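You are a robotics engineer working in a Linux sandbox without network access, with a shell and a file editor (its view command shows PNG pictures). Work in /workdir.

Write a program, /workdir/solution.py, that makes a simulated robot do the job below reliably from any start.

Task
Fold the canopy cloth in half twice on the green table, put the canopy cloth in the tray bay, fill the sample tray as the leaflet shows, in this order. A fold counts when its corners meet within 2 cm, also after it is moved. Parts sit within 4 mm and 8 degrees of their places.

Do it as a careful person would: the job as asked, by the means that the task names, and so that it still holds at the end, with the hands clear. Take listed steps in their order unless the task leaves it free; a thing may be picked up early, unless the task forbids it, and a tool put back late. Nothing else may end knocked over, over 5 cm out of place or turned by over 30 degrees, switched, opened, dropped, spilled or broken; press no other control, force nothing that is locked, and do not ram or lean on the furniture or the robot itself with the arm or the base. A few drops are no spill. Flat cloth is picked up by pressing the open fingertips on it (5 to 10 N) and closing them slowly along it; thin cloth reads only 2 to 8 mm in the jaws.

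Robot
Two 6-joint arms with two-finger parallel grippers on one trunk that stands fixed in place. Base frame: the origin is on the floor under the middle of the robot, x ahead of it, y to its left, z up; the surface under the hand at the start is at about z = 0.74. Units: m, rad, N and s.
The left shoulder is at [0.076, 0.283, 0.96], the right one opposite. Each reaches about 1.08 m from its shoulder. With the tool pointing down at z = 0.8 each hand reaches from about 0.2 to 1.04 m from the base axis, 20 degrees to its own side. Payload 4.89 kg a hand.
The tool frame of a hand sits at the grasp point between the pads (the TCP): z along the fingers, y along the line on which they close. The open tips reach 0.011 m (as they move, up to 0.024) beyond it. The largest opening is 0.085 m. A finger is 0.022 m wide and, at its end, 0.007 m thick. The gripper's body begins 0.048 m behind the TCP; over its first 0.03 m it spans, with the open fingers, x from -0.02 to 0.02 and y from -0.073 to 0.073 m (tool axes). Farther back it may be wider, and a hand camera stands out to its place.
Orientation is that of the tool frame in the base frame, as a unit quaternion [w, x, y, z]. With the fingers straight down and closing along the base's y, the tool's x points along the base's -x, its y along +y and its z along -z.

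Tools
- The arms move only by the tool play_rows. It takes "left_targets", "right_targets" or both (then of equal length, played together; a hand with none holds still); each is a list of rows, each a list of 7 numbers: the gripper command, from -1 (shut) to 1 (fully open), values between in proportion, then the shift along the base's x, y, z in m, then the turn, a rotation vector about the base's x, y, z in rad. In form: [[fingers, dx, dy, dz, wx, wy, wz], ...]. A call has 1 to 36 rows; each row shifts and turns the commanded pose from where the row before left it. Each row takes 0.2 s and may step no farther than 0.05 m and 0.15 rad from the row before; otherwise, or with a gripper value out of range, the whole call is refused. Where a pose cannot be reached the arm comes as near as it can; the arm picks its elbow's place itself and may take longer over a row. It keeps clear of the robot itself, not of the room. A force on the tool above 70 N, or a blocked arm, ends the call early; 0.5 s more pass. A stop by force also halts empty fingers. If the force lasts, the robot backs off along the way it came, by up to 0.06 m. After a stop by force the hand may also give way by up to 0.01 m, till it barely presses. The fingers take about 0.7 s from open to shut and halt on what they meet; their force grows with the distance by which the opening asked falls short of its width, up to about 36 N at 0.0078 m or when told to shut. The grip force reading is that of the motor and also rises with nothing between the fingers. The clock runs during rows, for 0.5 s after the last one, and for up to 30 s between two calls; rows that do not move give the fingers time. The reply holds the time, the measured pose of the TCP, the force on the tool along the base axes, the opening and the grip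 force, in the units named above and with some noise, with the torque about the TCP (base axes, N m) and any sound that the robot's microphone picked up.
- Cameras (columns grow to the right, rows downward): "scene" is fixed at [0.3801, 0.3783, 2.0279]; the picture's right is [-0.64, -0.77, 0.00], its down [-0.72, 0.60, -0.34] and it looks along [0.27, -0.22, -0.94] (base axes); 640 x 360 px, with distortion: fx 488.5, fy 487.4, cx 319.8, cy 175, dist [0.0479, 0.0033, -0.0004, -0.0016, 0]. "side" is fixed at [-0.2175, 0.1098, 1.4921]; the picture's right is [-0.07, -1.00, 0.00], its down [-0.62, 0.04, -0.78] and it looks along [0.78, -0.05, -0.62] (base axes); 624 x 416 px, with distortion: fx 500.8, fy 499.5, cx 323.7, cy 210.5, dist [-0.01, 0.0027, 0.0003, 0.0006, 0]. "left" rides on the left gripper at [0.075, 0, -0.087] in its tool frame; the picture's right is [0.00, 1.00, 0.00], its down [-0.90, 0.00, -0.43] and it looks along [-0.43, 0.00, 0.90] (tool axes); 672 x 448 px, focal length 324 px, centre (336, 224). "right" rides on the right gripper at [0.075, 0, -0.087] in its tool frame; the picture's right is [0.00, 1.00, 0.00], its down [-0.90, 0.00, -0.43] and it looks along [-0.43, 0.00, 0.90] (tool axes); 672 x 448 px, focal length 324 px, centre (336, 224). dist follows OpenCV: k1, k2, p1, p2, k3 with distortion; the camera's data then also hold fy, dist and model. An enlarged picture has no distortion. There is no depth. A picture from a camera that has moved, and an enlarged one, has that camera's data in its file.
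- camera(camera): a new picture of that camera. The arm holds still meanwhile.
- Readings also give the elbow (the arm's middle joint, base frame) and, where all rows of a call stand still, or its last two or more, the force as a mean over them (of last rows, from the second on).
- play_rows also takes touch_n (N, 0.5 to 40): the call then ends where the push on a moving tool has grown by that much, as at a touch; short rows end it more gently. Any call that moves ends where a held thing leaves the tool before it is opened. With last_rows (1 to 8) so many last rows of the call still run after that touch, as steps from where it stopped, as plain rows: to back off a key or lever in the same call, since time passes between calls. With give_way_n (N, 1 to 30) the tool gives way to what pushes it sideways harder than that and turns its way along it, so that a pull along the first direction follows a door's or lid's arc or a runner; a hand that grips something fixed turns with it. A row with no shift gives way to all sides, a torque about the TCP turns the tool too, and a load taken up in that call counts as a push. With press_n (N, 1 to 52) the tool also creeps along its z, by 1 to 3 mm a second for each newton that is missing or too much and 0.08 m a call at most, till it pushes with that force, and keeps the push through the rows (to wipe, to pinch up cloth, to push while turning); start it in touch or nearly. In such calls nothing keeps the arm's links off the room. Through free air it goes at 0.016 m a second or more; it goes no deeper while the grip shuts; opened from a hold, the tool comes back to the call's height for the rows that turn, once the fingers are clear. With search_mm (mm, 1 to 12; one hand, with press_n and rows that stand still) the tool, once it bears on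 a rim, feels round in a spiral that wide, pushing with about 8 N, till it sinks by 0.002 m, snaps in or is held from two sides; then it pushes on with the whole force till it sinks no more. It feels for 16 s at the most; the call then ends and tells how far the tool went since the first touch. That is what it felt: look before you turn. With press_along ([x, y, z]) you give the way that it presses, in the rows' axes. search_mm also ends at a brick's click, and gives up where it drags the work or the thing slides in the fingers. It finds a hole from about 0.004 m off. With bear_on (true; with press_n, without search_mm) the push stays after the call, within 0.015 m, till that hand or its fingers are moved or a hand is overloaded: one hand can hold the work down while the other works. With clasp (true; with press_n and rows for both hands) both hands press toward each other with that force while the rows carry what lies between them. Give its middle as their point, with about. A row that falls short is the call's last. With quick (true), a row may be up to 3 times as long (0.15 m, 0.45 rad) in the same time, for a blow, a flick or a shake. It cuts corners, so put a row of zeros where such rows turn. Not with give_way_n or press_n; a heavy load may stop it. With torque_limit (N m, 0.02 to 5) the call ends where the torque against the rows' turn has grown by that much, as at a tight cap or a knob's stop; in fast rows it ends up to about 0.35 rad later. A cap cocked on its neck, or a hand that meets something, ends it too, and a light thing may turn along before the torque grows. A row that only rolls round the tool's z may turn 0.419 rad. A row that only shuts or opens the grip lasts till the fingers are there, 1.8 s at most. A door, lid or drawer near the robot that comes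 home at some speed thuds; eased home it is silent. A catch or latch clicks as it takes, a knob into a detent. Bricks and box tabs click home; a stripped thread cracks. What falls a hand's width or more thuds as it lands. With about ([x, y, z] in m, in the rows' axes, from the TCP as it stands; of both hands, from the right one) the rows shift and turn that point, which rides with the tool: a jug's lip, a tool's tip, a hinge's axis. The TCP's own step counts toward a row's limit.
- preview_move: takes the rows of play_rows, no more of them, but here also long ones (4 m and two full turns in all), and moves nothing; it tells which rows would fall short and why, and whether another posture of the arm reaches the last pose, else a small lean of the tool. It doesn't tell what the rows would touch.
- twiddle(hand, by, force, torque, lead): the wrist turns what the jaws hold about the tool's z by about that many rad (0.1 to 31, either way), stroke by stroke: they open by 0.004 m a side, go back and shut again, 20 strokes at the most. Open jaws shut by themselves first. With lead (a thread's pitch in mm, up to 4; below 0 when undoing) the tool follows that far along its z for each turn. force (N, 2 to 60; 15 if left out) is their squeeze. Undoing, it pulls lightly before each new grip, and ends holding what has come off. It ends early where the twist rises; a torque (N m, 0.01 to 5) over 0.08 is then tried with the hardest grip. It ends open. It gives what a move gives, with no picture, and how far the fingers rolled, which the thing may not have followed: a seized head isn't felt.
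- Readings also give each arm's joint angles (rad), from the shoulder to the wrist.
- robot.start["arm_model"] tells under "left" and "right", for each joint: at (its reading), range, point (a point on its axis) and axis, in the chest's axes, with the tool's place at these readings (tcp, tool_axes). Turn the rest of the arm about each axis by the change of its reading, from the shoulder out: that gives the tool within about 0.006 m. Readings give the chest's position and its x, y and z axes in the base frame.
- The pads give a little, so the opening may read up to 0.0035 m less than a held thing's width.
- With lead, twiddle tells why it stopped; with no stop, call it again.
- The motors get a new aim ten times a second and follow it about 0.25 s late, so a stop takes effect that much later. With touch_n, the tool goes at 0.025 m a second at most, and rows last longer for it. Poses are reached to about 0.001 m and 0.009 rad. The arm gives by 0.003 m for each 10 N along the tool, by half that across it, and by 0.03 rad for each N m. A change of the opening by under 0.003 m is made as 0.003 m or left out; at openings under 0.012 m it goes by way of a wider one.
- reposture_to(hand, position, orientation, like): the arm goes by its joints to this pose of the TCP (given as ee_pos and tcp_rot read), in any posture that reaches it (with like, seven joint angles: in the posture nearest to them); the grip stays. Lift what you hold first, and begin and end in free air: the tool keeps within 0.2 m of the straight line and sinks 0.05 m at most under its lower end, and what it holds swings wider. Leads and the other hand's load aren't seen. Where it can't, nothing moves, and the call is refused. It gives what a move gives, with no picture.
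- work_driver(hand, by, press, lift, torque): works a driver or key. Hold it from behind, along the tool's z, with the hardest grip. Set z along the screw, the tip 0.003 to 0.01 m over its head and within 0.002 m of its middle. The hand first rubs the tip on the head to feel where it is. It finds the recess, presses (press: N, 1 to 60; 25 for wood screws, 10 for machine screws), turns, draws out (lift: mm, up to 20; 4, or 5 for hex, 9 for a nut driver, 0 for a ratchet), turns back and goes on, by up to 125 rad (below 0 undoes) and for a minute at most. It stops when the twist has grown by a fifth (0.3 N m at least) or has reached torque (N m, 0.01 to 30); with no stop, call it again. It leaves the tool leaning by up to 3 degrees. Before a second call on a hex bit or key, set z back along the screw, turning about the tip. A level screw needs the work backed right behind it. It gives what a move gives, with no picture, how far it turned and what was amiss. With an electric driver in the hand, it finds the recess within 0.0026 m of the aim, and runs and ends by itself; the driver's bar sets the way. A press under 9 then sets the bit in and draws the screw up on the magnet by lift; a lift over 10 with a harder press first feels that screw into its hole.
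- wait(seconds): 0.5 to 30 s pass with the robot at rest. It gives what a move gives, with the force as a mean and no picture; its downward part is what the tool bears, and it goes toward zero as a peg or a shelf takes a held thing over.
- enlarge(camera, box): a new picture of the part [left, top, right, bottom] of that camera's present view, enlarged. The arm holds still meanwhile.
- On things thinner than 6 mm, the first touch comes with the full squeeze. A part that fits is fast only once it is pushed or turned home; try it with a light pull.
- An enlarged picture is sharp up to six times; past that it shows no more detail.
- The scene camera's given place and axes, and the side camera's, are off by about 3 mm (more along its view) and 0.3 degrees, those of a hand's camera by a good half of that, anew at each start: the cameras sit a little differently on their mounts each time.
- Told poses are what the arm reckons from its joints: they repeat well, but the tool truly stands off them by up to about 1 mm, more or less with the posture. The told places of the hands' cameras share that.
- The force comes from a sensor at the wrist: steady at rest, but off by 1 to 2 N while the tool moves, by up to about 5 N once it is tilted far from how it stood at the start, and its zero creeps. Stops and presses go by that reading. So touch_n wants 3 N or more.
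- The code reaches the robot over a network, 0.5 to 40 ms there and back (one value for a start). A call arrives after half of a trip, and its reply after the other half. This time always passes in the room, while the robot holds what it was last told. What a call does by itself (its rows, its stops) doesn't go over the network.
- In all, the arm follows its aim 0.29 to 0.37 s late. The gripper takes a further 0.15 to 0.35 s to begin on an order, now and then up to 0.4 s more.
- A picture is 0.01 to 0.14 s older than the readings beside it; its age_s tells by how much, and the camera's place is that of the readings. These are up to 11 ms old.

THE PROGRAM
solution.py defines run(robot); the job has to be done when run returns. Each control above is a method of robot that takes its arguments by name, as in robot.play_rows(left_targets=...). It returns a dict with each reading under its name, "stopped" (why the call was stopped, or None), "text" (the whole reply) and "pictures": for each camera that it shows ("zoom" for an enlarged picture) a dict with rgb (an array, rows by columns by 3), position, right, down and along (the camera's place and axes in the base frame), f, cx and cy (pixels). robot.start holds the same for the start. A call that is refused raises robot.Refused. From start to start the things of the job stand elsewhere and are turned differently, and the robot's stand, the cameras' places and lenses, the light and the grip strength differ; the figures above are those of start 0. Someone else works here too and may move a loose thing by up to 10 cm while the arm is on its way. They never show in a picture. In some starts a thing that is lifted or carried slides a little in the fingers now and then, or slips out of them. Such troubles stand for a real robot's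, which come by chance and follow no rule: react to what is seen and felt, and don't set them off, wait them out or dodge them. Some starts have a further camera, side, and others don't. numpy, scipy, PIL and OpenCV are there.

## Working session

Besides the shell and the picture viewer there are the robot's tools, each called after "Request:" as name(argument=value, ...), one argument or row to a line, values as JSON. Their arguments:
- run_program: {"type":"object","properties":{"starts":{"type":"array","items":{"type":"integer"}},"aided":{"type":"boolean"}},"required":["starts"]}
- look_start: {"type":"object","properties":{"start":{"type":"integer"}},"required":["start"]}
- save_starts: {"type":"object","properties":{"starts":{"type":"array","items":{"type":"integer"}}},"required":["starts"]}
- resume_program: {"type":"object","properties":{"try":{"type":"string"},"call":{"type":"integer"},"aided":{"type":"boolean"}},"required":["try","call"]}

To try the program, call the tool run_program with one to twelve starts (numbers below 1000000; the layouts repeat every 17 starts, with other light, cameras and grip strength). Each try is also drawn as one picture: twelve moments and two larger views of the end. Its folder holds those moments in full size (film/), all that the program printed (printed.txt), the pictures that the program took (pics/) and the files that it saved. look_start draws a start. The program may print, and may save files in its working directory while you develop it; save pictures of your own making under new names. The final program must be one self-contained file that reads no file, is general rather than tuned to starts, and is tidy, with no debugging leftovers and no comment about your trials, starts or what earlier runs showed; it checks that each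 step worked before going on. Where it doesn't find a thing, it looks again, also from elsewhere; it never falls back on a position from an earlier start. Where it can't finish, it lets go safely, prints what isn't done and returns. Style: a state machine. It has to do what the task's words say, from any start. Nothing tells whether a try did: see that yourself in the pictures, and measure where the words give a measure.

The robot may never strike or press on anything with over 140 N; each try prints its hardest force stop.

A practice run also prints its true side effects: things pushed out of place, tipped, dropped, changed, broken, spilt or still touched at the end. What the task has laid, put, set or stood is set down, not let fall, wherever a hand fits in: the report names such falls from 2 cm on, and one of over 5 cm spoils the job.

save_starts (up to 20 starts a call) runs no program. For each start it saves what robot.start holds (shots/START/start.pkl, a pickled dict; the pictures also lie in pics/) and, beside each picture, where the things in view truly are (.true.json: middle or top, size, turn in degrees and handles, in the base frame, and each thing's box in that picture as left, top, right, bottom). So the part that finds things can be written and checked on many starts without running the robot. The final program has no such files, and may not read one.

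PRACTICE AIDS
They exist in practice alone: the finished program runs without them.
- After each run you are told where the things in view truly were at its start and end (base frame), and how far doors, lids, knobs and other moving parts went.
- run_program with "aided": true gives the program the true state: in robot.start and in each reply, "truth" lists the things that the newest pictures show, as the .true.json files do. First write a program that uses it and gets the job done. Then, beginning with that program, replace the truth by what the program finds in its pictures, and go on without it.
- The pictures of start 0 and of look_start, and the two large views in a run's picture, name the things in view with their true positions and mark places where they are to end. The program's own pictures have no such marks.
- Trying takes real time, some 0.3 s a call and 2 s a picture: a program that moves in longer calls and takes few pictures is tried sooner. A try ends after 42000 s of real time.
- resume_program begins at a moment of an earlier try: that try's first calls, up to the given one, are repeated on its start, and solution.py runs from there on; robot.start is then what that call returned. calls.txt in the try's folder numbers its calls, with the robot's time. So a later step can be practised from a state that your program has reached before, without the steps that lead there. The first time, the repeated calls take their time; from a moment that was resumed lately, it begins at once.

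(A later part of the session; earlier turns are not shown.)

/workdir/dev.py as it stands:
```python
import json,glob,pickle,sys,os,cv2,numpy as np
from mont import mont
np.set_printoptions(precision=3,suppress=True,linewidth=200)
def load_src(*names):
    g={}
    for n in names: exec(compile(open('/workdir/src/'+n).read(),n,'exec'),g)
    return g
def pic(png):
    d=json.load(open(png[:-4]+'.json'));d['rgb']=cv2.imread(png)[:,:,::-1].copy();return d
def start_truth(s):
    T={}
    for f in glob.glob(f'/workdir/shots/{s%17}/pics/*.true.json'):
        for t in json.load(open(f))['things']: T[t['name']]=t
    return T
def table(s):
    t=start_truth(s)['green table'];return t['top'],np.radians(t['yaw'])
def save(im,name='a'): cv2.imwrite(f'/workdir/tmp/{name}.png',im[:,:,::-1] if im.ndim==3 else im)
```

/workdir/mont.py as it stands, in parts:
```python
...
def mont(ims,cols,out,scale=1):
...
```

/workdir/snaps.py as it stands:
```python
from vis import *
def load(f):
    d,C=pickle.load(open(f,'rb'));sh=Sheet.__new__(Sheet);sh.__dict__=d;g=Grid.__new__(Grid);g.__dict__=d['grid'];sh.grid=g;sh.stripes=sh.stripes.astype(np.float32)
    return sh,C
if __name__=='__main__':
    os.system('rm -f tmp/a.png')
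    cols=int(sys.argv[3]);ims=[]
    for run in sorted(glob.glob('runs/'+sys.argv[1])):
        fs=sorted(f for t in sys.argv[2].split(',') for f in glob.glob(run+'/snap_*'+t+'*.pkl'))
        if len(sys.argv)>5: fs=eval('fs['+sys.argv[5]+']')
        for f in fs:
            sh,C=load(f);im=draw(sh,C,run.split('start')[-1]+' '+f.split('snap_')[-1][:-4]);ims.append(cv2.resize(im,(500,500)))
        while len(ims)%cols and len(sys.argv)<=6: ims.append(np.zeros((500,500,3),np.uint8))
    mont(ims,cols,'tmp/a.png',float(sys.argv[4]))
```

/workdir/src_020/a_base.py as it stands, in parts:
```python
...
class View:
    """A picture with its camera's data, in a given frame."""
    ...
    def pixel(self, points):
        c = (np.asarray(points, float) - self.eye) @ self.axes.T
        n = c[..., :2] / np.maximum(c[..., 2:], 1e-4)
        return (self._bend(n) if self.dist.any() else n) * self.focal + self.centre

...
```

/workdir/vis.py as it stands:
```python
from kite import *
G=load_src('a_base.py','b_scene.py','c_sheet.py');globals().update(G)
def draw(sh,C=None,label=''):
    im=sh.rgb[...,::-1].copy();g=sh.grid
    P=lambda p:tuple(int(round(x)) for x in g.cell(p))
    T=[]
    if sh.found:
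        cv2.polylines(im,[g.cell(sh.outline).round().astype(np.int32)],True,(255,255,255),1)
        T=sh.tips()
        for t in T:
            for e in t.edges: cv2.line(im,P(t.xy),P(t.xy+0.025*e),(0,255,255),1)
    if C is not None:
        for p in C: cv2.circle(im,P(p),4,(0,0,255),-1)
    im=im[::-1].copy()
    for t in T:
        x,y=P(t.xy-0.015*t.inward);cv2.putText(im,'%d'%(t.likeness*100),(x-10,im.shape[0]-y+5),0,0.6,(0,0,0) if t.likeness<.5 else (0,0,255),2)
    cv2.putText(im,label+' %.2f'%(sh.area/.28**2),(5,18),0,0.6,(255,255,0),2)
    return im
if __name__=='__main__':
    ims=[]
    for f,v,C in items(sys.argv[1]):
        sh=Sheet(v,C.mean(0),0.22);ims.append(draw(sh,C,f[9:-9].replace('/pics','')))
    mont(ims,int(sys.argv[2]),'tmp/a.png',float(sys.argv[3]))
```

View /workdir/tmp/a.png

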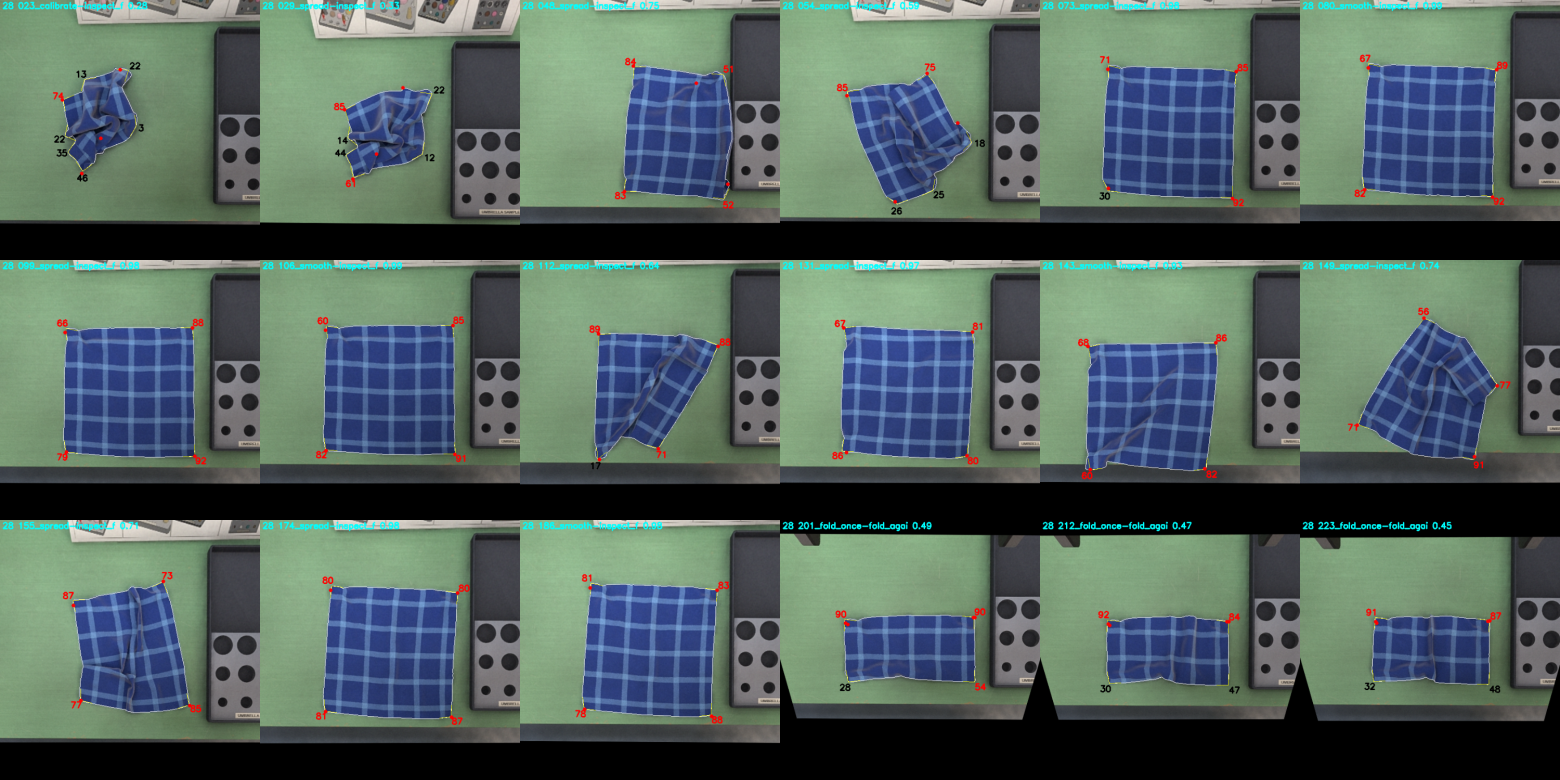

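```bash
cd /workdir && sed -n '/STATE fold_once/,/STATE spread/p' runs/021_start28/notes.txt | cut -c1-170 | head -48; echo; cat runs/010_start13/printed.txt | cut -c1-170 | tail -32; ls runs/010_start13; cat src/x_pinch.py | head -60
```

```text
186 417 STATE fold_once 
187 422 l [-173. -158.  141.] F[-0. -0.  1.] w36.0 r [  70. -173.  140.] F[-0. -1.  1.] w35.5 []
189 423 l [-172. -159.   14.] F[-0.  1.  1.] w36.0 r [  70. -172.   14.] F[-1.  0.  0.] w35.5 []
190 425 l [-173. -160.    2.] F[ 0. -0.  2.] w36.0 ['touch_n']
191 426 r [  70. -172.    2.] F[-0.  0.  2.] w36.0 ['touch_n']
192 435 l [-173. -159.    2.] F[-0. -0.  7.] w6.7 ['press_n', 'press_along']
193 444 r [  70. -172.    2.] F[ 1. -2.  7.] w1.9 ['press_n', 'press_along']
194 446 l [-173. -159.   19.] F[-0.  0.  0.] w1.9 r [  70. -172.   18.] F[ 0. -1.  0.] w1.9 []
195 449 l [-169.  -80.  170.] F[0. 1. 1.] w1.9 r [ 72. -81. 170.] F[-0. -0.  0.] w1.9 []
196 454 l [-168. -271.    8.] F[1. 3. 1.] w1.9 r [  72. -270.    8.] F[-3. -0. -0.] w1.9 []
197 455 l [-168. -271.   10.] F[0. 3. 3.] w25.7 r [  72. -270.   10.] F[-2.  1.  3.] w25.7 []
198 457 l [-169. -301.  139.] F[1. 2. 0.] w24.7 r [  72. -301.  138.] F[-2.  0. -1.] w25.2 []
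198 457 STATE fold_again 
199 462 r [ 592. -391.  300.] F[-0. -0.  0.] w25.2 []
200 467 l [ -52. -215.  344.] F[ 0. -1.  0.] w85.2 []
201 467 SNAP fold_once-fold_agai [[-191, -152, 4], [-186, -155, 1], [88, -140, 1], [85, -140, 7]] top22 pairs[7, 7, 279] area0.49 sides [279. 145. 282. 128.] flaws [95. 8
202 469 l [ -52. -198.  140.] F[0. 0. 1.] w36.5 []
204 470 l [ -52. -197.   14.] F[0. 0. 0.] w36.5 []
205 472 l [ -52. -196.    2.] F[-1. -0.  3.] w36.5 ['touch_n']
206 481 l [ -52. -196.    2.] F[-0.  1.  8.] w1.9 ['press_n', 'press_along']
207 482 l [ -52. -196.   19.] F[-1.  0.  0.] w1.9 []
208 484 l [ -52. -196.    3.] F[0. 0. 2.] w1.9 ['touch_n']
209 487 l [ -52. -197.    1.] F[-1. -0.  3.] w46.1 ['press_n', 'press_along']
210 488 l [ -52. -197.  120.] F[-0.  0. -0.] w46.1 []
211 490 l [ -50. -212.  344.] F[-0.  0.  0.] w84.7 []
212 490 SNAP fold_once-fold_agai [[-183, -150, 3], [-180, -153, 1], [77, -145, 1], [73, -145, 6]] top22 pairs[5, 6, 260] area0.47 sides [262. 148. 262. 134.] flaws [91. 8
213 493 l [ -55. -199.  139.] F[-0. -1.  1.] w36.0 []
215 494 l [ -55. -198.   14.] F[-0.  0.  1.] w36.0 []
216 496 l [ -55. -198.    2.] F[-1. -0.  2.] w36.0 ['touch_n']
217 504 l [ -55. -197.    2.] F[ 1.  0. 10.] w7.7 ['press_n', 'press_along']
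218 506 l [ -55. -198.   18.] F[-0.  0.  0.] w2.9 []
219 508 l [ -55. -198.    7.] F[-0. -1.  1.] w2.9 ['touch_n']
220 512 l [ -55. -198.    1.] F[-1. -0.  3.] w46.3 ['press_n', 'press_along']
221 513 l [ -55. -198.  120.] F[-0.  0.  0.] w46.3 []
222 515 l [ -54. -213.  344.] F[1. 0. 0.] w85.2 []
223 515 SNAP fold_once-fold_agai [[-170, -146, 2], [-168, -149, 1], [76, -144, 1], [72, -145, 6]] top26 pairs[4, 6, 246] area0.45 sides [254. 146. 248. 134.] flaws [91. 8
224 518 l [ -50. -198.  139.] F[-0.  0.  1.] w36.5 []
226 519 l [ -51. -198.   14.] F[-0. -0.  1.] w36.5 []
227 521 l [ -50. -198.    2.] F[-0.  0.  3.] w36.7 ['touch_n']
228 525 l [ -50. -197.    2.] F[-0.  1. 13.] w2.9 ['press_n', 'press_along']
229 526 l [ -50. -198.   16.] F[-0.  0.  1.] w2.9 []
230 528 l [ -50. -198.    2.] F[-0. -0.  3.] w2.9 ['touch_n']
231 532 l [ -50. -198.    1.] F[-0.  0.  3.] w46.1 ['press_n', 'press_along']
232 533 l [ -50. -198.  120.] F[-1.  0.  1.] w46.1 []
232 533 STATE inspect_flat 
233 536 l [ -50. -240.  491.] F[-1. -1.  0.] w85.2 []
234 536 SNAP fold_agai-inspect_f [[-168, -141, 2], [-170, -144, 1], [65, -140, 1], [61, -141, 6]] top22 pairs[4, 6, 235] area0.45 sides [267. 144. 238. 136.] flaws [90. 9
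234 536 STATE spread 

1 cloth [[-188, -1, 7], [76, 26, 1], [98, -255, 1], [-181, -266, 1]] 0.94 0.012 {}
3 touch t 105.5 l [-0.169 -0.132  0.024] F [-0.  -0.3  1.9] w 0.036 gf 0.4
4 pinch t 108.8 l [-0.169 -0.132  0.025] F [0.2 0.3 6.6] w 0.002 gf 28.1
5 lift t 109.7 l [-0.17  -0.132  0.04 ] F [0.3 0.3 0.2] w 0.002 gf 27.9
8 touch t 115.9 r [ 0.072 -0.115  0.024] F [-0.4  0.4  1. ] w 0.0364 gf 0.7
9 pinch t 119.6 r [ 0.072 -0.115  0.025] F [-1.5  0.4  8.2] w 0.002 gf 31.0
10 lift t 120.5 r [ 0.072 -0.116  0.038] F [-0.6 -0.7  0. ] w 0.002 gf 30.4
11  t 123.4 l [-0.169 -0.065  0.192] F [-0.1 -0.3 -0.2] w 0.002 gf 28.0
12 cloth [[-185, -55, 48], [84, -51, 40], [88, -57, 37], [-189, -69, 45]] 0.12 0.18 {}
13  t 127.9 l [-0.17  -0.265  0.024] F [ 0.2 -1.4 -0.7] w 0.002 gf 27.9
14 cloth [[-186, -125, 12], [88, -118, 2], [94, -119, 3], [-192, -123, 1]] 0.49 0.015 {}
19 cloth [[-186, -125, 12], [88, -118, 2], [94, -119, 3], [-192, -123, 1]] 0.49 0.015 {}
21 touch t 142.8 l [-0.048 -0.181  0.024] F [ 0.2 -0.2  1.9] w 0.0399 gf 0.0
22 pinch t 150.9 l [-0.047 -0.18   0.026] F [0.1 0.5 8.2] w 0.0056 gf 3.7
23 lift t 152.4 l [-0.049 -0.181  0.039] F [-0.  -0.4 -0.1] w 0.0024 gf 30.5
25 cloth [[-56, -116, 57], [-27, -139, 52], [-23, -140, 42], [-37, -135, 42]] 0.08 0.19 {}
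28 cloth [[-58, -118, 8], [-56, -118, 15], [-56, -106, 18], [-59, -109, 13]] 0.24 0.021 {}
32 cloth [[-58, -118, 8], [-56, -117, 14], [-56, -105, 17], [-59, -108, 13]] 0.25 0.02 {}
calls.txt
film
film.png
log.pkl
pics
printed.txt
solution.py

def pinch_pose(rig, hand, xy, axis):
    best = None
    for yaw in (axis + np.pi / 2, axis - np.pi / 2):
        b = rig.bearing(hand, at(xy, 0))
        way = toward(yaw) * np.sign(np.cos(yaw - b))
        pose = rig.leaned(hand, at(xy, 0.03), yaw, way, most=0.9)
        if pose is not None:
            cost = abs(wrap(yaw - b))
            if best is None or cost < best[0]: best = cost, pose
def over(rig, hand, p, yaw=None):
    return rig.leaned(hand, p, rig.bearing(hand, p) if yaw is None else yaw)
def pinch(rig, hand, pose, w=0.04, press=7, n=8):
    lean = norm(pose.lean)
    tip = at(pose.p[:2] - unit(pose.lean) * (0.022 * np.sin(lean) - 0.011 * np.cos(lean) * (lean > 0.05)), 0.023 * np.cos(lean) + 0.011 * np.sin(lean))
    pose = pose.placed(tip)
    rig.go(hand, over(rig, hand, tip + 0.08 * UP, pose.yaw), pose.moved(0.03 * UP), pose.moved(0.008 * UP), jaws=w)
    rig.go(hand, pose.moved(-0.01 * UP), touch_n=4); rig.rep(hand, 'touch')
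    ws = [w] + list(np.linspace(w, 0, n + 1)) + [0]
    rig.play({hand: [rig.row(hand, jaws=x) for x in ws]}, press_n=press); rig.jaws[hand] = 0; rig.rep(hand, 'pinch')
    rig.go(hand, pose.moved(0.02 * UP)); rig.rep(hand, 'lift')
    return rig.width(hand) > 0.0008
def look(rig, hand, xy, h=0.3):
    p = at(xy, h); b = rig.bearing(hand, p)
    for back in np.arange(0.06, 0.3, 0.02):
        pose = Pose(p - at(back * toward(b), 0), b)
        if rig.reaches(hand, pose): break
    rig.go(hand, pose, jaws=JAW_MAX)
    return rig.cl(hand)
def zoom_on(rig, hand, v, pts, pad=0.05):
    pts = np.asarray(pts)
    box = np.array([p + [dx, dy, 0] for p in pts for dx in (-pad, pad) for dy in (-pad, pad)])
    uv = v.pixel(box); lo, hi = np.maximum(uv.min(0), 0), np.minimum(uv.max(0), [v.width, v.height])
    return rig.zoom(hand, [*lo, *hi])
def outline(rig):
    c = rig.T['canopy cloth']
    return np.vstack([rig.frame.from_base(c['corners']), rig.corners()])
def drag_lay(rig, hand, S, E):
    S, E = np.array(S), np.array(E)
    rig.go(hand, over(rig, hand, at(rig.pose(hand).p, 0.2), rig.pose(hand).yaw), over(rig, hand, at(S, 0.39)))
    rig.go(hand, *[over(rig, hand, at(S + s * (E - S), z)) for s, z in ((0.15, 0.33), (0.5, 0.19), (0.9, 0.05), (1, 0.032))], speed=0.14)
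    rig.set_jaws({hand: 0.04})
    rig.go(hand, rig.pose(hand).moved(0.03 * UP))
import os
def start_no():
    return int(os.getcwd().split('start')[-1].split('_')[0].split('/')[0])
def held(rig, hand, p, yaw):
    """pose with fingertips at p, leaning about the jaw axis or toward the reach as needed"""
    pose = rig.leaned(hand, np.array(p) + 0.022 * UP, yaw)
    return pose.placed(np.array(p) - 0.022 * pose.rot.apply(UP))
def tip(rig, hand):
    q = rig.pose(hand); return q.p + 0.022 * q.rot.apply(UP)
def two(rig, pts, half, yaws, x0=-0.05, **k):
    return rig.move({h: [held(rig, h, [x0 + s * half, y, z], yaws[h]) for y, z in pts] for h, s in (('left', -1), ('right', 1))}, **k)
def stretch(rig):
    a, b = rig.pose('left'), rig.pose('right'); d = unit(b.p - a.p)
    rig.move({'left': [a.moved(-0.08 * d)], 'right': [b.moved(0.08 * d)]}, touch_n=4, speed=0.05)
    half = norm(tip(rig, 'left') - tip(rig, 'right')) / 2
    print('span', round(2 * half, 3), rig.force('left').round(1))
```

```bash
cd /workdir
python3 snaps.py '021_start18' _ 6 0.52 ':12' x; cp tmp/a.png tmp/b.png; python3 snaps.py '021_start23' _ 6 0.52 ':18' x
```

```text
(no output)
```

View /workdir/tmp/b.png

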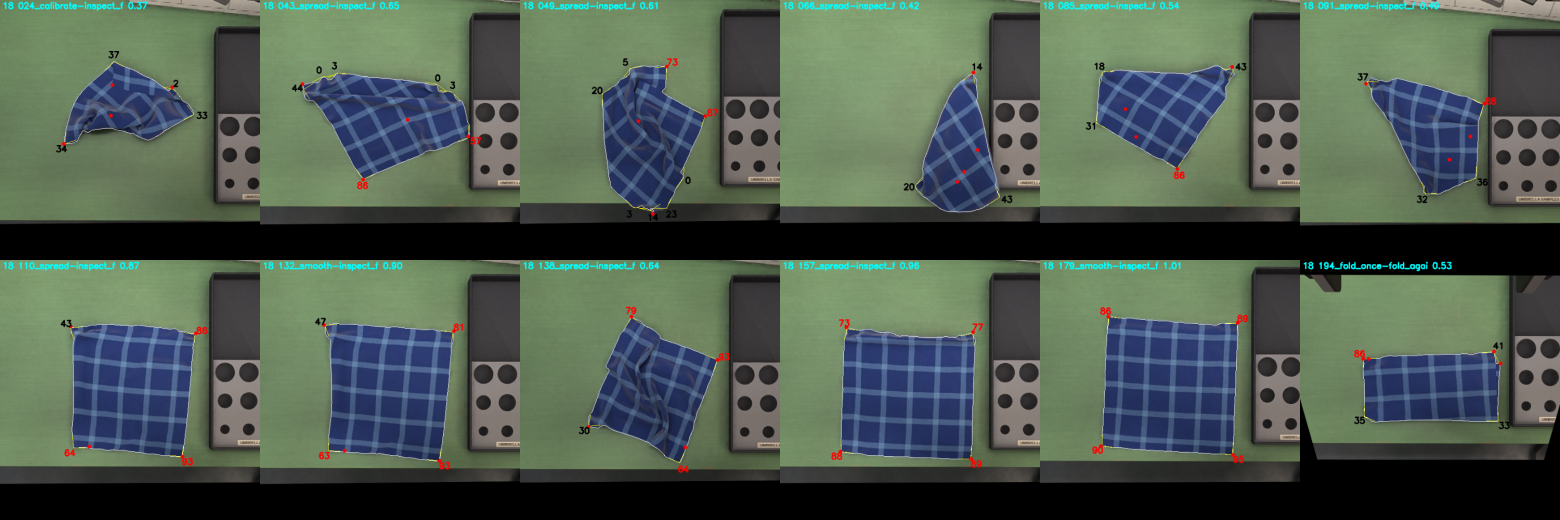

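View /workdir/tmp/a.png

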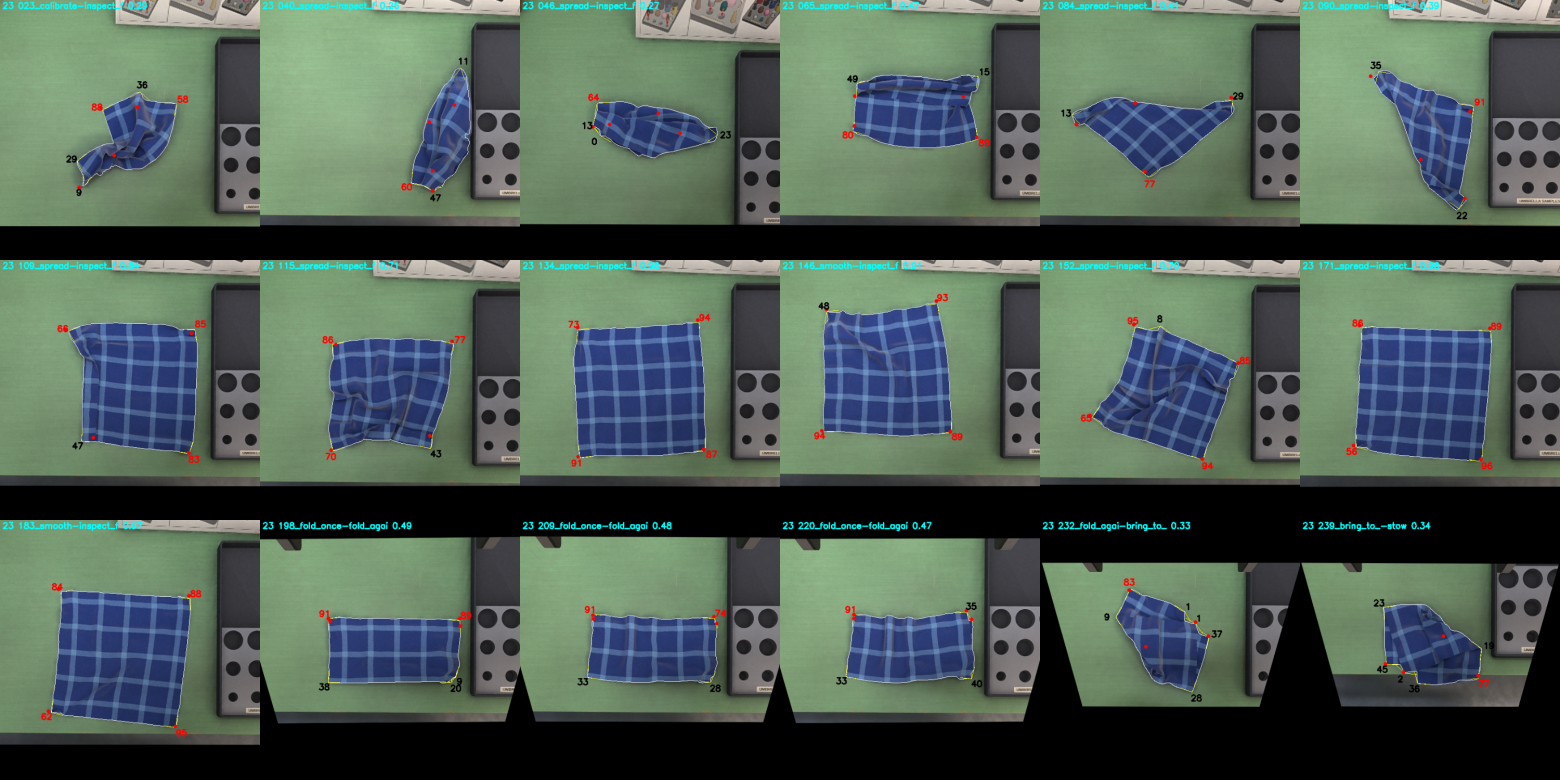

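```bash
cd /workdir && for s in 18 23; do sed -n '/STATE fold_once/,/STATE spread/p' runs/021_start$s/notes.txt | cut -c1-190 | head -17; grep SNAP runs/021_start$s/notes.txt | grep -B1 -m1 fold_once | head -1 | cut -c1-200; done; ls runs/021_start18/film runs/021_start18/view_1[89]*; cat kite.py mont.py
```

```text
179 394 STATE fold_once 
180 398 l [-179. -156.  140.] F[1. 0. 0.] w36.0 r [  69. -173.  141.] F[-1. -1.  0.] w36.0 []
182 399 l [-179. -156.   14.] F[ 0.  0. -0.] w36.0 r [  67. -172.   15.] F[-2. -0.  1.] w35.7 []
183 401 l [-180. -155.    2.] F[ 1. -0.  1.] w36.0 ['touch_n']
184 402 r [  68. -172.    3.] F[-0. -1.  2.] w36.0 ['touch_n']
185 411 l [-180. -155.    2.] F[-0.  2.  7.] w1.5 ['press_n', 'press_along']
186 415 r [  67. -172.    3.] F[ 0. -1.  6.] w1.5 ['press_n', 'press_along']
187 416 l [-180. -156.   17.] F[ 0.  0. -0.] w1.5 r [  68. -172.   18.] F[-1. -0.  0.] w1.5 []
188 419 l [-173.  -80.  170.] F[ 1. -0.  0.] w1.5 r [ 74. -80. 171.] F[-1. -0.  0.] w1.5 []
189 423 l [-173. -270.    9.] F[-0. -1.  1.] w1.5 r [  74. -270.    8.] F[-1.  0.  3.] w1.5 []
190 425 l [-173. -271.   11.] F[ 1. -1.  4.] w24.8 r [  74. -270.    9.] F[-3.  1.  5.] w25.1 []
191 427 l [-173. -301.  139.] F[-0. -1.  1.] w24.8 r [  74. -301.  139.] F[-2.  0.  0.] w24.8 []
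191 427 STATE fold_again 
192 430 r [ 538. -144.  300.] F[-1.  0. -0.] w24.8 []
193 435 l [ -49. -216.  344.] F[-0. -0. -0.] w85.3 []
194 435 SNAP fold_once-fold_agai [[-194, -143, 3], [-182, -143, 1], [102, -153, 1], [88, -127, 1]] top13 pairs[13, 29, 296] area0.53 sides [286. 147. 294. 137.] flaws [94. 81. 92. 90.]
195 437 l [ -47. -197.  140.] F[0. 0. 0.] w36.3 []
179 394 SNAP smooth-inspect_f [[-188, -13, 4], [-204, -293, 1], [81, -311, 3], [92, -27, 1]] top8 pairs[280, 280, 401] area1.01 sides [283. 277. 281. 282.] flaws [3. 4. 3. 3.]
183 414 STATE fold_once 
184 418 l [-205. -171.  140.] F[-1.  1. -0.] w36.4 r [  37. -192.  140.] F[0. 0. 0.] w36.0 []
186 420 l [-205. -170.   14.] F[-1.  1.  0.] w36.4 r [  38. -191.   14.] F[ 0.  0. -0.] w36.0 []
187 421 l [-204. -170.    1.] F[-1.  1.  2.] w36.7 ['touch_n']
188 423 r [  37. -191.    2.] F[-0.  1.  1.] w36.4 ['touch_n']
189 426 l [-204. -170.    1.] F[-1.  0.  6.] w2.0 ['press_n', 'press_along']
190 433 r [  37. -191.    2.] F[0. 0. 7.] w2.0 ['press_n', 'press_along']
191 434 l [-204. -170.   18.] F[-1.  1. -0.] w2.0 r [  38. -192.   18.] F[-1.  0. -1.] w2.0 []
192 438 l [-168.  -81.  170.] F[-1.  1.  0.] w2.0 r [ 72. -80. 170.] F[-0.  1. -1.] w2.0 []
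193 442 l [-167. -271.    8.] F[-1.  1.  2.] w2.0 r [  73. -271.    8.] F[-1.  2. -1.] w2.0 []
194 443 l [-167. -271.   10.] F[-2. -0.  7.] w25.6 r [  73. -271.   10.] F[-1.  3.  1.] w25.6 []
195 446 l [-168. -301.  139.] F[-1.  0.  2.] w24.8 r [  72. -301.  139.] F[-1.  2. -2.] w24.8 []
195 446 STATE fold_again 
196 451 r [ 555. -412.  301.] F[-0.  1. -0.] w25.2 []
197 455 l [ -51. -216.  344.] F[-1.  1. -1.] w85.1 []
198 455 SNAP fold_once-fold_agai [[-181, -148, 1], [-185, -142, 9], [98, -142, 1], [100, -158, 1]] top22 pairs[11, 16, 286] area0.49 sides [275. 133. 285. 141.] flaws [85. 97. 92. 85.]
199 457 l [ -43. -203.  141.] F[-1.  1.  0.] w36.0 []
183 414 SNAP smooth-inspect_f [[-241, -297, 11], [-218, -34, 1], [62, -48, 1], [33, -330, 1]] top12 pairs[264, 276, 392] area0.97 sides [270. 280. 280. 267.] flaws [10.  9.  6. 10.]
runs/021_start18/view_181_left.pkl
runs/021_start18/view_194_left.pkl
runs/021_start18/view_196_left.pkl

runs/021_start18/film:
00_0s.png
01_28s.png
02_65s.png
03_92s.png
04_119s.png
05_174s.png
06_225s.png
07_315s.png
08_394s.png
09_490s.png
10_673s.png
11_718s.png
from dev import *
globals().update(load_src('a_base.py'))
def items(pat,kind='zoom'):
    for run in sorted(glob.glob('runs/'+pat)):
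        s=int(run.split('start')[-1].split('_')[0]);F=Frame(*table(s))
        log=pickle.load(open(run+'/log.pkl','rb'))
        fs=sorted(f for f in glob.glob(run+'/pics/*.png') if not os.path.basename(f).startswith('000'))
        for f,(n,tr,last) in zip(fs,log):
            if kind not in f: continue
            c=[t for t in tr or [] if t['name']=='canopy cloth']
            yield f,View(pic(f),F),(F.from_base(c[0]['own_corners']) if c else None)
if __name__=='__main__':
    ims=[]
    for f,v,C in items(sys.argv[1]):
        im=v.rgb.copy()
        if C is not None:
          for k,p in enumerate(v.pixel(C)):
            p=tuple(int(x) for x in p);cv2.circle(im,p,5,(255,0,0),1);cv2.putText(im,str(k),(p[0]+5,p[1]),0,0.6,(255,255,0),1)
        cv2.putText(im,f[5:-4].replace('/pics',''),(5,20),0,0.6,(255,255,0),1)
        ims.append(im[:,:,::-1])
    mont(ims,int(sys.argv[2]),'tmp/a.png',float(sys.argv[3]))
import sys,cv2,numpy as np
def mont(ims,cols,out,scale=1):
    ims=[cv2.imread(i) if isinstance(i,str) else i for i in ims]
    if scale!=1: ims=[cv2.resize(i,None,fx=scale,fy=scale,interpolation=cv2.INTER_AREA if scale<1 else cv2.INTER_CUBIC) for i in ims]
    h=max(i.shape[0] for i in ims);w=max(i.shape[1] for i in ims)
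    rows=(len(ims)+cols-1)//cols
    M=np.zeros((rows*h,cols*w,3),np.uint8)
    for k,i in enumerate(ims):
        M[k//cols*h:k//cols*h+i.shape[0],k%cols*w:k%cols*w+i.shape[1]]=i
    cv2.imwrite(out,M)
if __name__=='__main__':
    mont(sys.argv[4:],int(sys.argv[1]),sys.argv[3],float(sys.argv[2]))
```

```bash
cd /workdir && cat > vw.py <<'E'
# vw.py cols scale file... : crops of saved views around the cloth, truth corners numbered
from vis import *
def loadv(f):
    d,T,yaw,P=pickle.load(open(f,'rb'));v=View.__new__(View);v.__dict__=d;v.rgb=cv2.imdecode(d['rgb'],1);v.free=cv2.imdecode(d['free'],0);return v,T,P
if __name__=='__main__':
    ims=[]
    for f in sys.argv[3:]:
        v,T,P=loadv(f);im=v.rgb[...,::-1].copy()
        if 'canopy cloth' in T and 'own_corners' in T['canopy cloth']:
            for k,p in enumerate(v.pixel(T['canopy cloth']['own_corners'])):
                p=tuple(int(x) for x in p);cv2.circle(im,p,3,(0,0,255),1);cv2.putText(im,str(k),(p[0]+5,p[1]),0,0.5,(0,255,255),1)
        cv2.putText(im,f.split('runs/')[-1][:-4],(5,18),0,0.55,(255,255,0),1);ims.append(im)
    mont(ims,int(sys.argv[1]),'tmp/a.png',float(sys.argv[2]))
E
python3 vw.py 2 1 runs/021_start18/view_194_left.pkl runs/021_start23/view_198_left.pkl runs/021_start28/view_201_left.pkl runs/021_start23/view_232_left.pkl
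```

```text
(no output)
```

View /workdir/tmp/a.png

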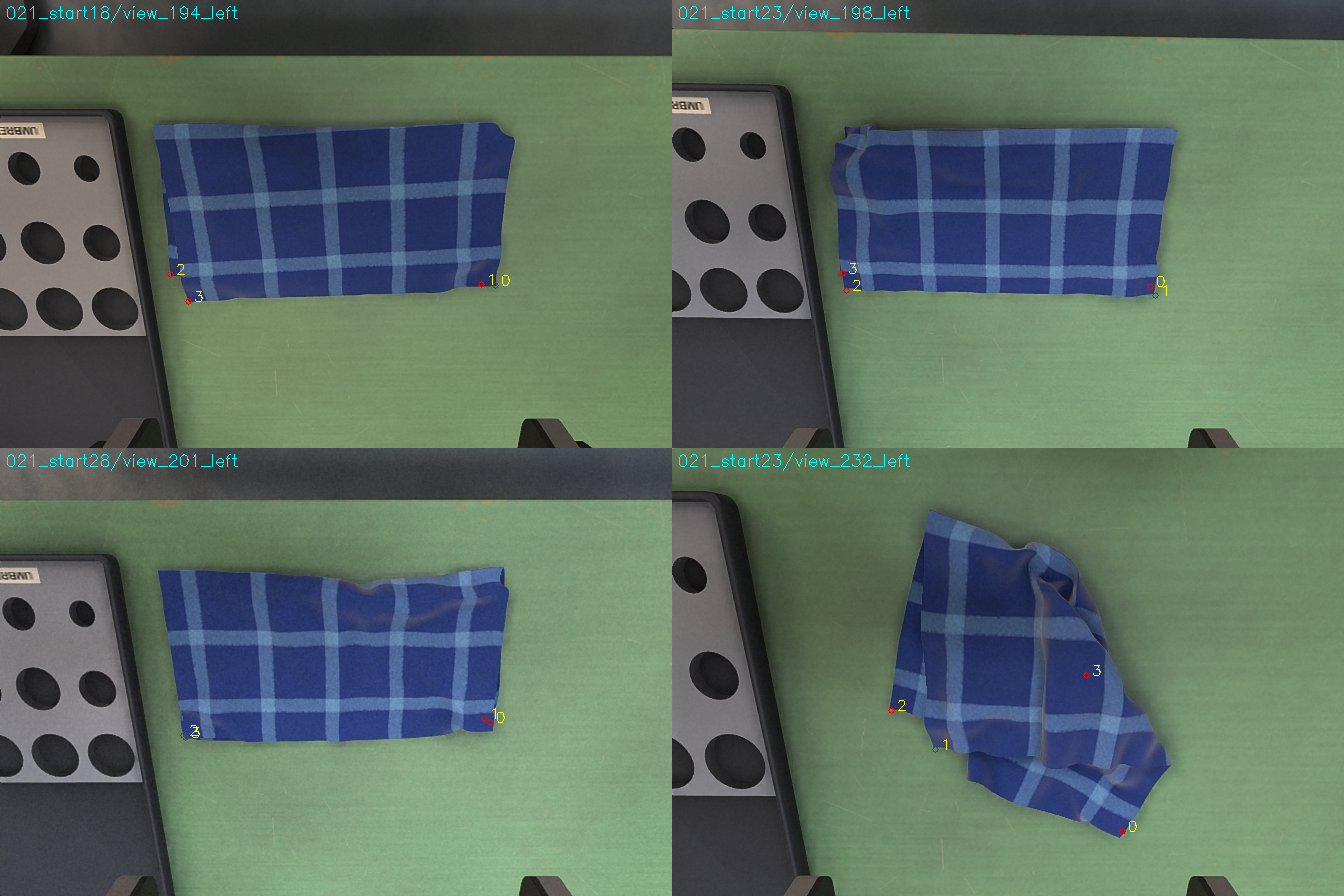

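```bash
cd /workdir && ls runs/018_start4/pics runs/019_start4/pics runs/009_start13/pics runs/010_start13/pics runs/014_start13/pics | head -70; python3 - <<'E'
import json
d=json.load(open('/workdir/shots/0/pics/000_scene.true.json')) if __import__('os').path.exists('/workdir/shots/0/pics/000_scene.true.json') else None
import glob
f=glob.glob('/workdir/shots/0/**/*scene*.true.json',recursive=True)[0];d=json.load(open(f))
for t in (d if isinstance(d,list) else d.get('things',d)):
    if 'cloth' in t['name'] or 'red' in t['name']: print(t)
E
```

```text
runs/009_start13/pics:
068_left.json
068_left.png
069_scene.json
069_scene.png
083_left.json
083_left.png
084_side.json
084_side.png
090_left.json
090_left.png

runs/010_start13/pics:
069_left.json
069_left.png
070_scene.json
070_scene.png
084_side.json
084_side.png
086_left.json
086_left.png
093_left.json
093_left.png
100_side.json
100_side.png
104_left.json
104_left.png
109_left.json
109_left.png

runs/014_start13/pics:
111_left.json
111_left.png
112_scene.json
112_scene.png
119_right.json
119_right.png
123_right.json
123_right.png
126_side.json
126_side.png
129_side.json
129_side.png
131_right.json
131_right.png
136_right.json
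136_right.png

runs/018_start4/pics:
117_zoom.json
117_zoom.png
119_zoom.json
119_zoom.png
129_scene.json
129_scene.png
130_zoom.json
130_zoom.png
132_scene.json
132_scene.png
133_zoom.json
133_zoom.png
137_scene.json
137_scene.png
138_zoom.json
138_zoom.png
143_zoom.json
143_zoom.png
146_zoom.json
146_zoom.png
152_zoom.json
{'name': 'canopy cloth', 'centre': [0.931, 0.224, 0.753], 'corners': [[0.948, 0.092, 0.751], [1.016, 0.157, 0.757], [0.91, 0.359, 0.752], [0.863, 0.217, 0.744]], 'top_z': 0.785, 'own_corners': [[0.91, 0.359, 0.752], [0.917, 0.258, 0.741], [0.978, 0.168, 0.741], [1.018, 0.222, 0.75]], 'lies_open': 0.32, 'box': [200, 117, 269, 178]}
{'name': 'red sample handle', 'centre': [0.691, -0.185, 0.779], 'size': [0.042, 0.04, 0.078], 'yaw': -102.0, 'tilt': 0, 'foot_top_z': [0.74, 0.818], 'box': [392, 114, 411, 138]}
```

```bash
cd /workdir && python3 mont.py 2 1.1 tmp/a.png runs/010_start13/pics/069_left.png runs/010_start13/pics/093_left.png runs/010_start13/pics/109_left.png runs/018_start4/pics/117_zoom.png
```

```text
(no output)
```

View /workdir/tmp/a.png

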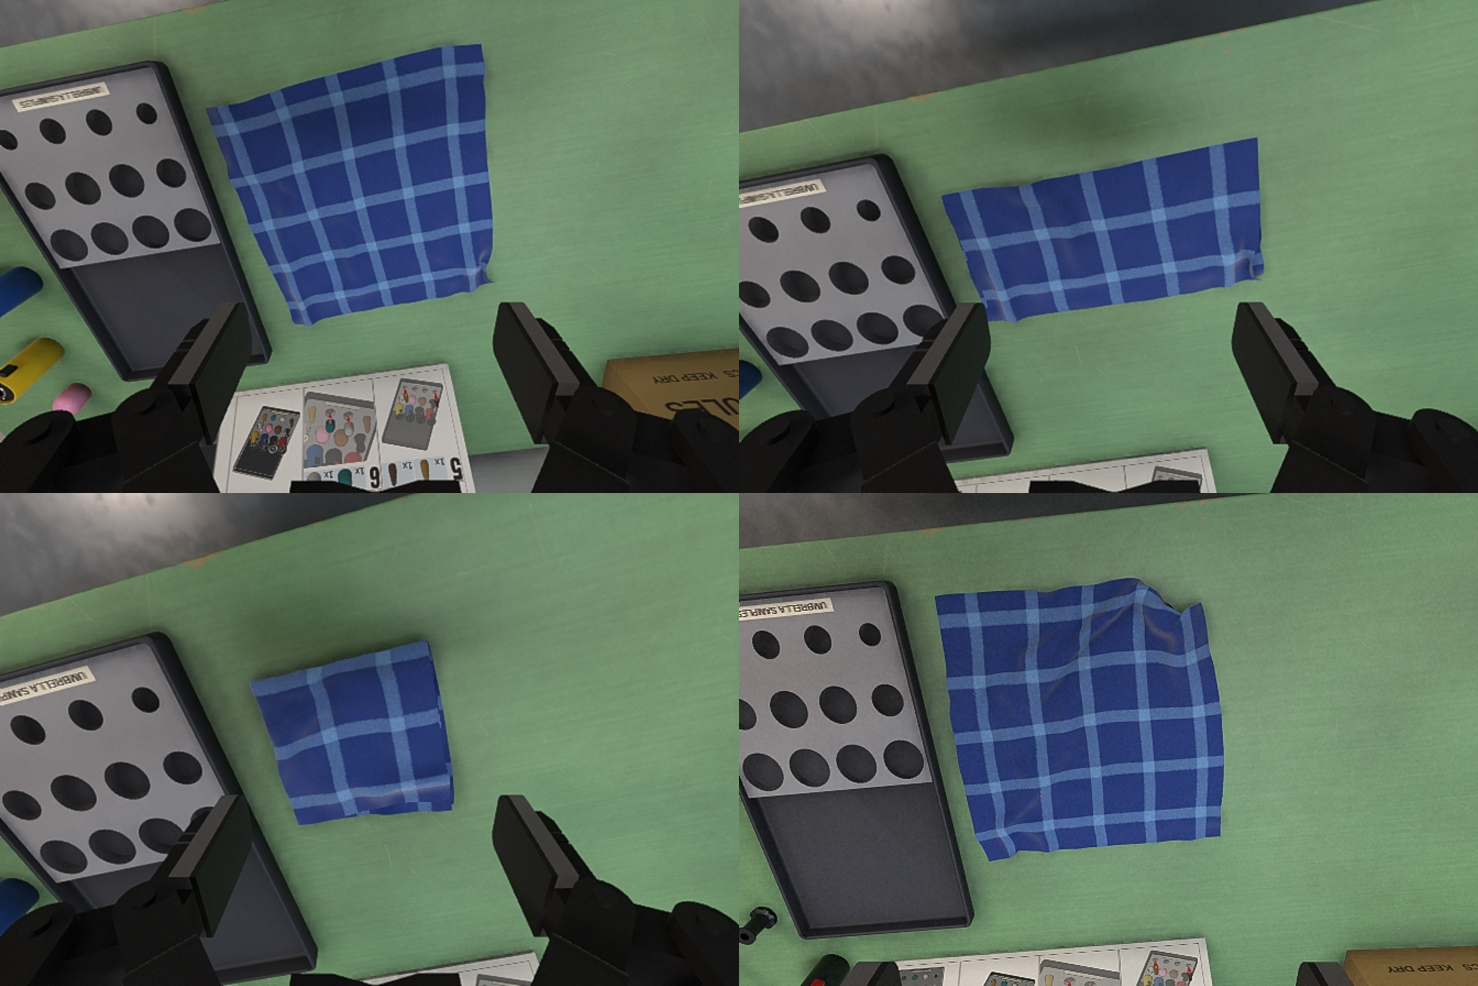

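```bash
cd /workdir && python3 snaps.py '021_start17' _ 6 0.5 ':18' x; cp tmp/a.png tmp/b.png; python3 snaps.py '021_start19' _ 6 0.5 ':12' x; cp tmp/a.png tmp/c.png;  python3 snaps.py '021_start22' _ 6 0.5 ':18' x; python3 -c "
import cv2,numpy as np
cv2.imwrite('tmp/a.png',np.vstack([cv2.imread('tmp/c.png'),cv2.imread('tmp/a.png')]))"
```

```text
(no output)
```

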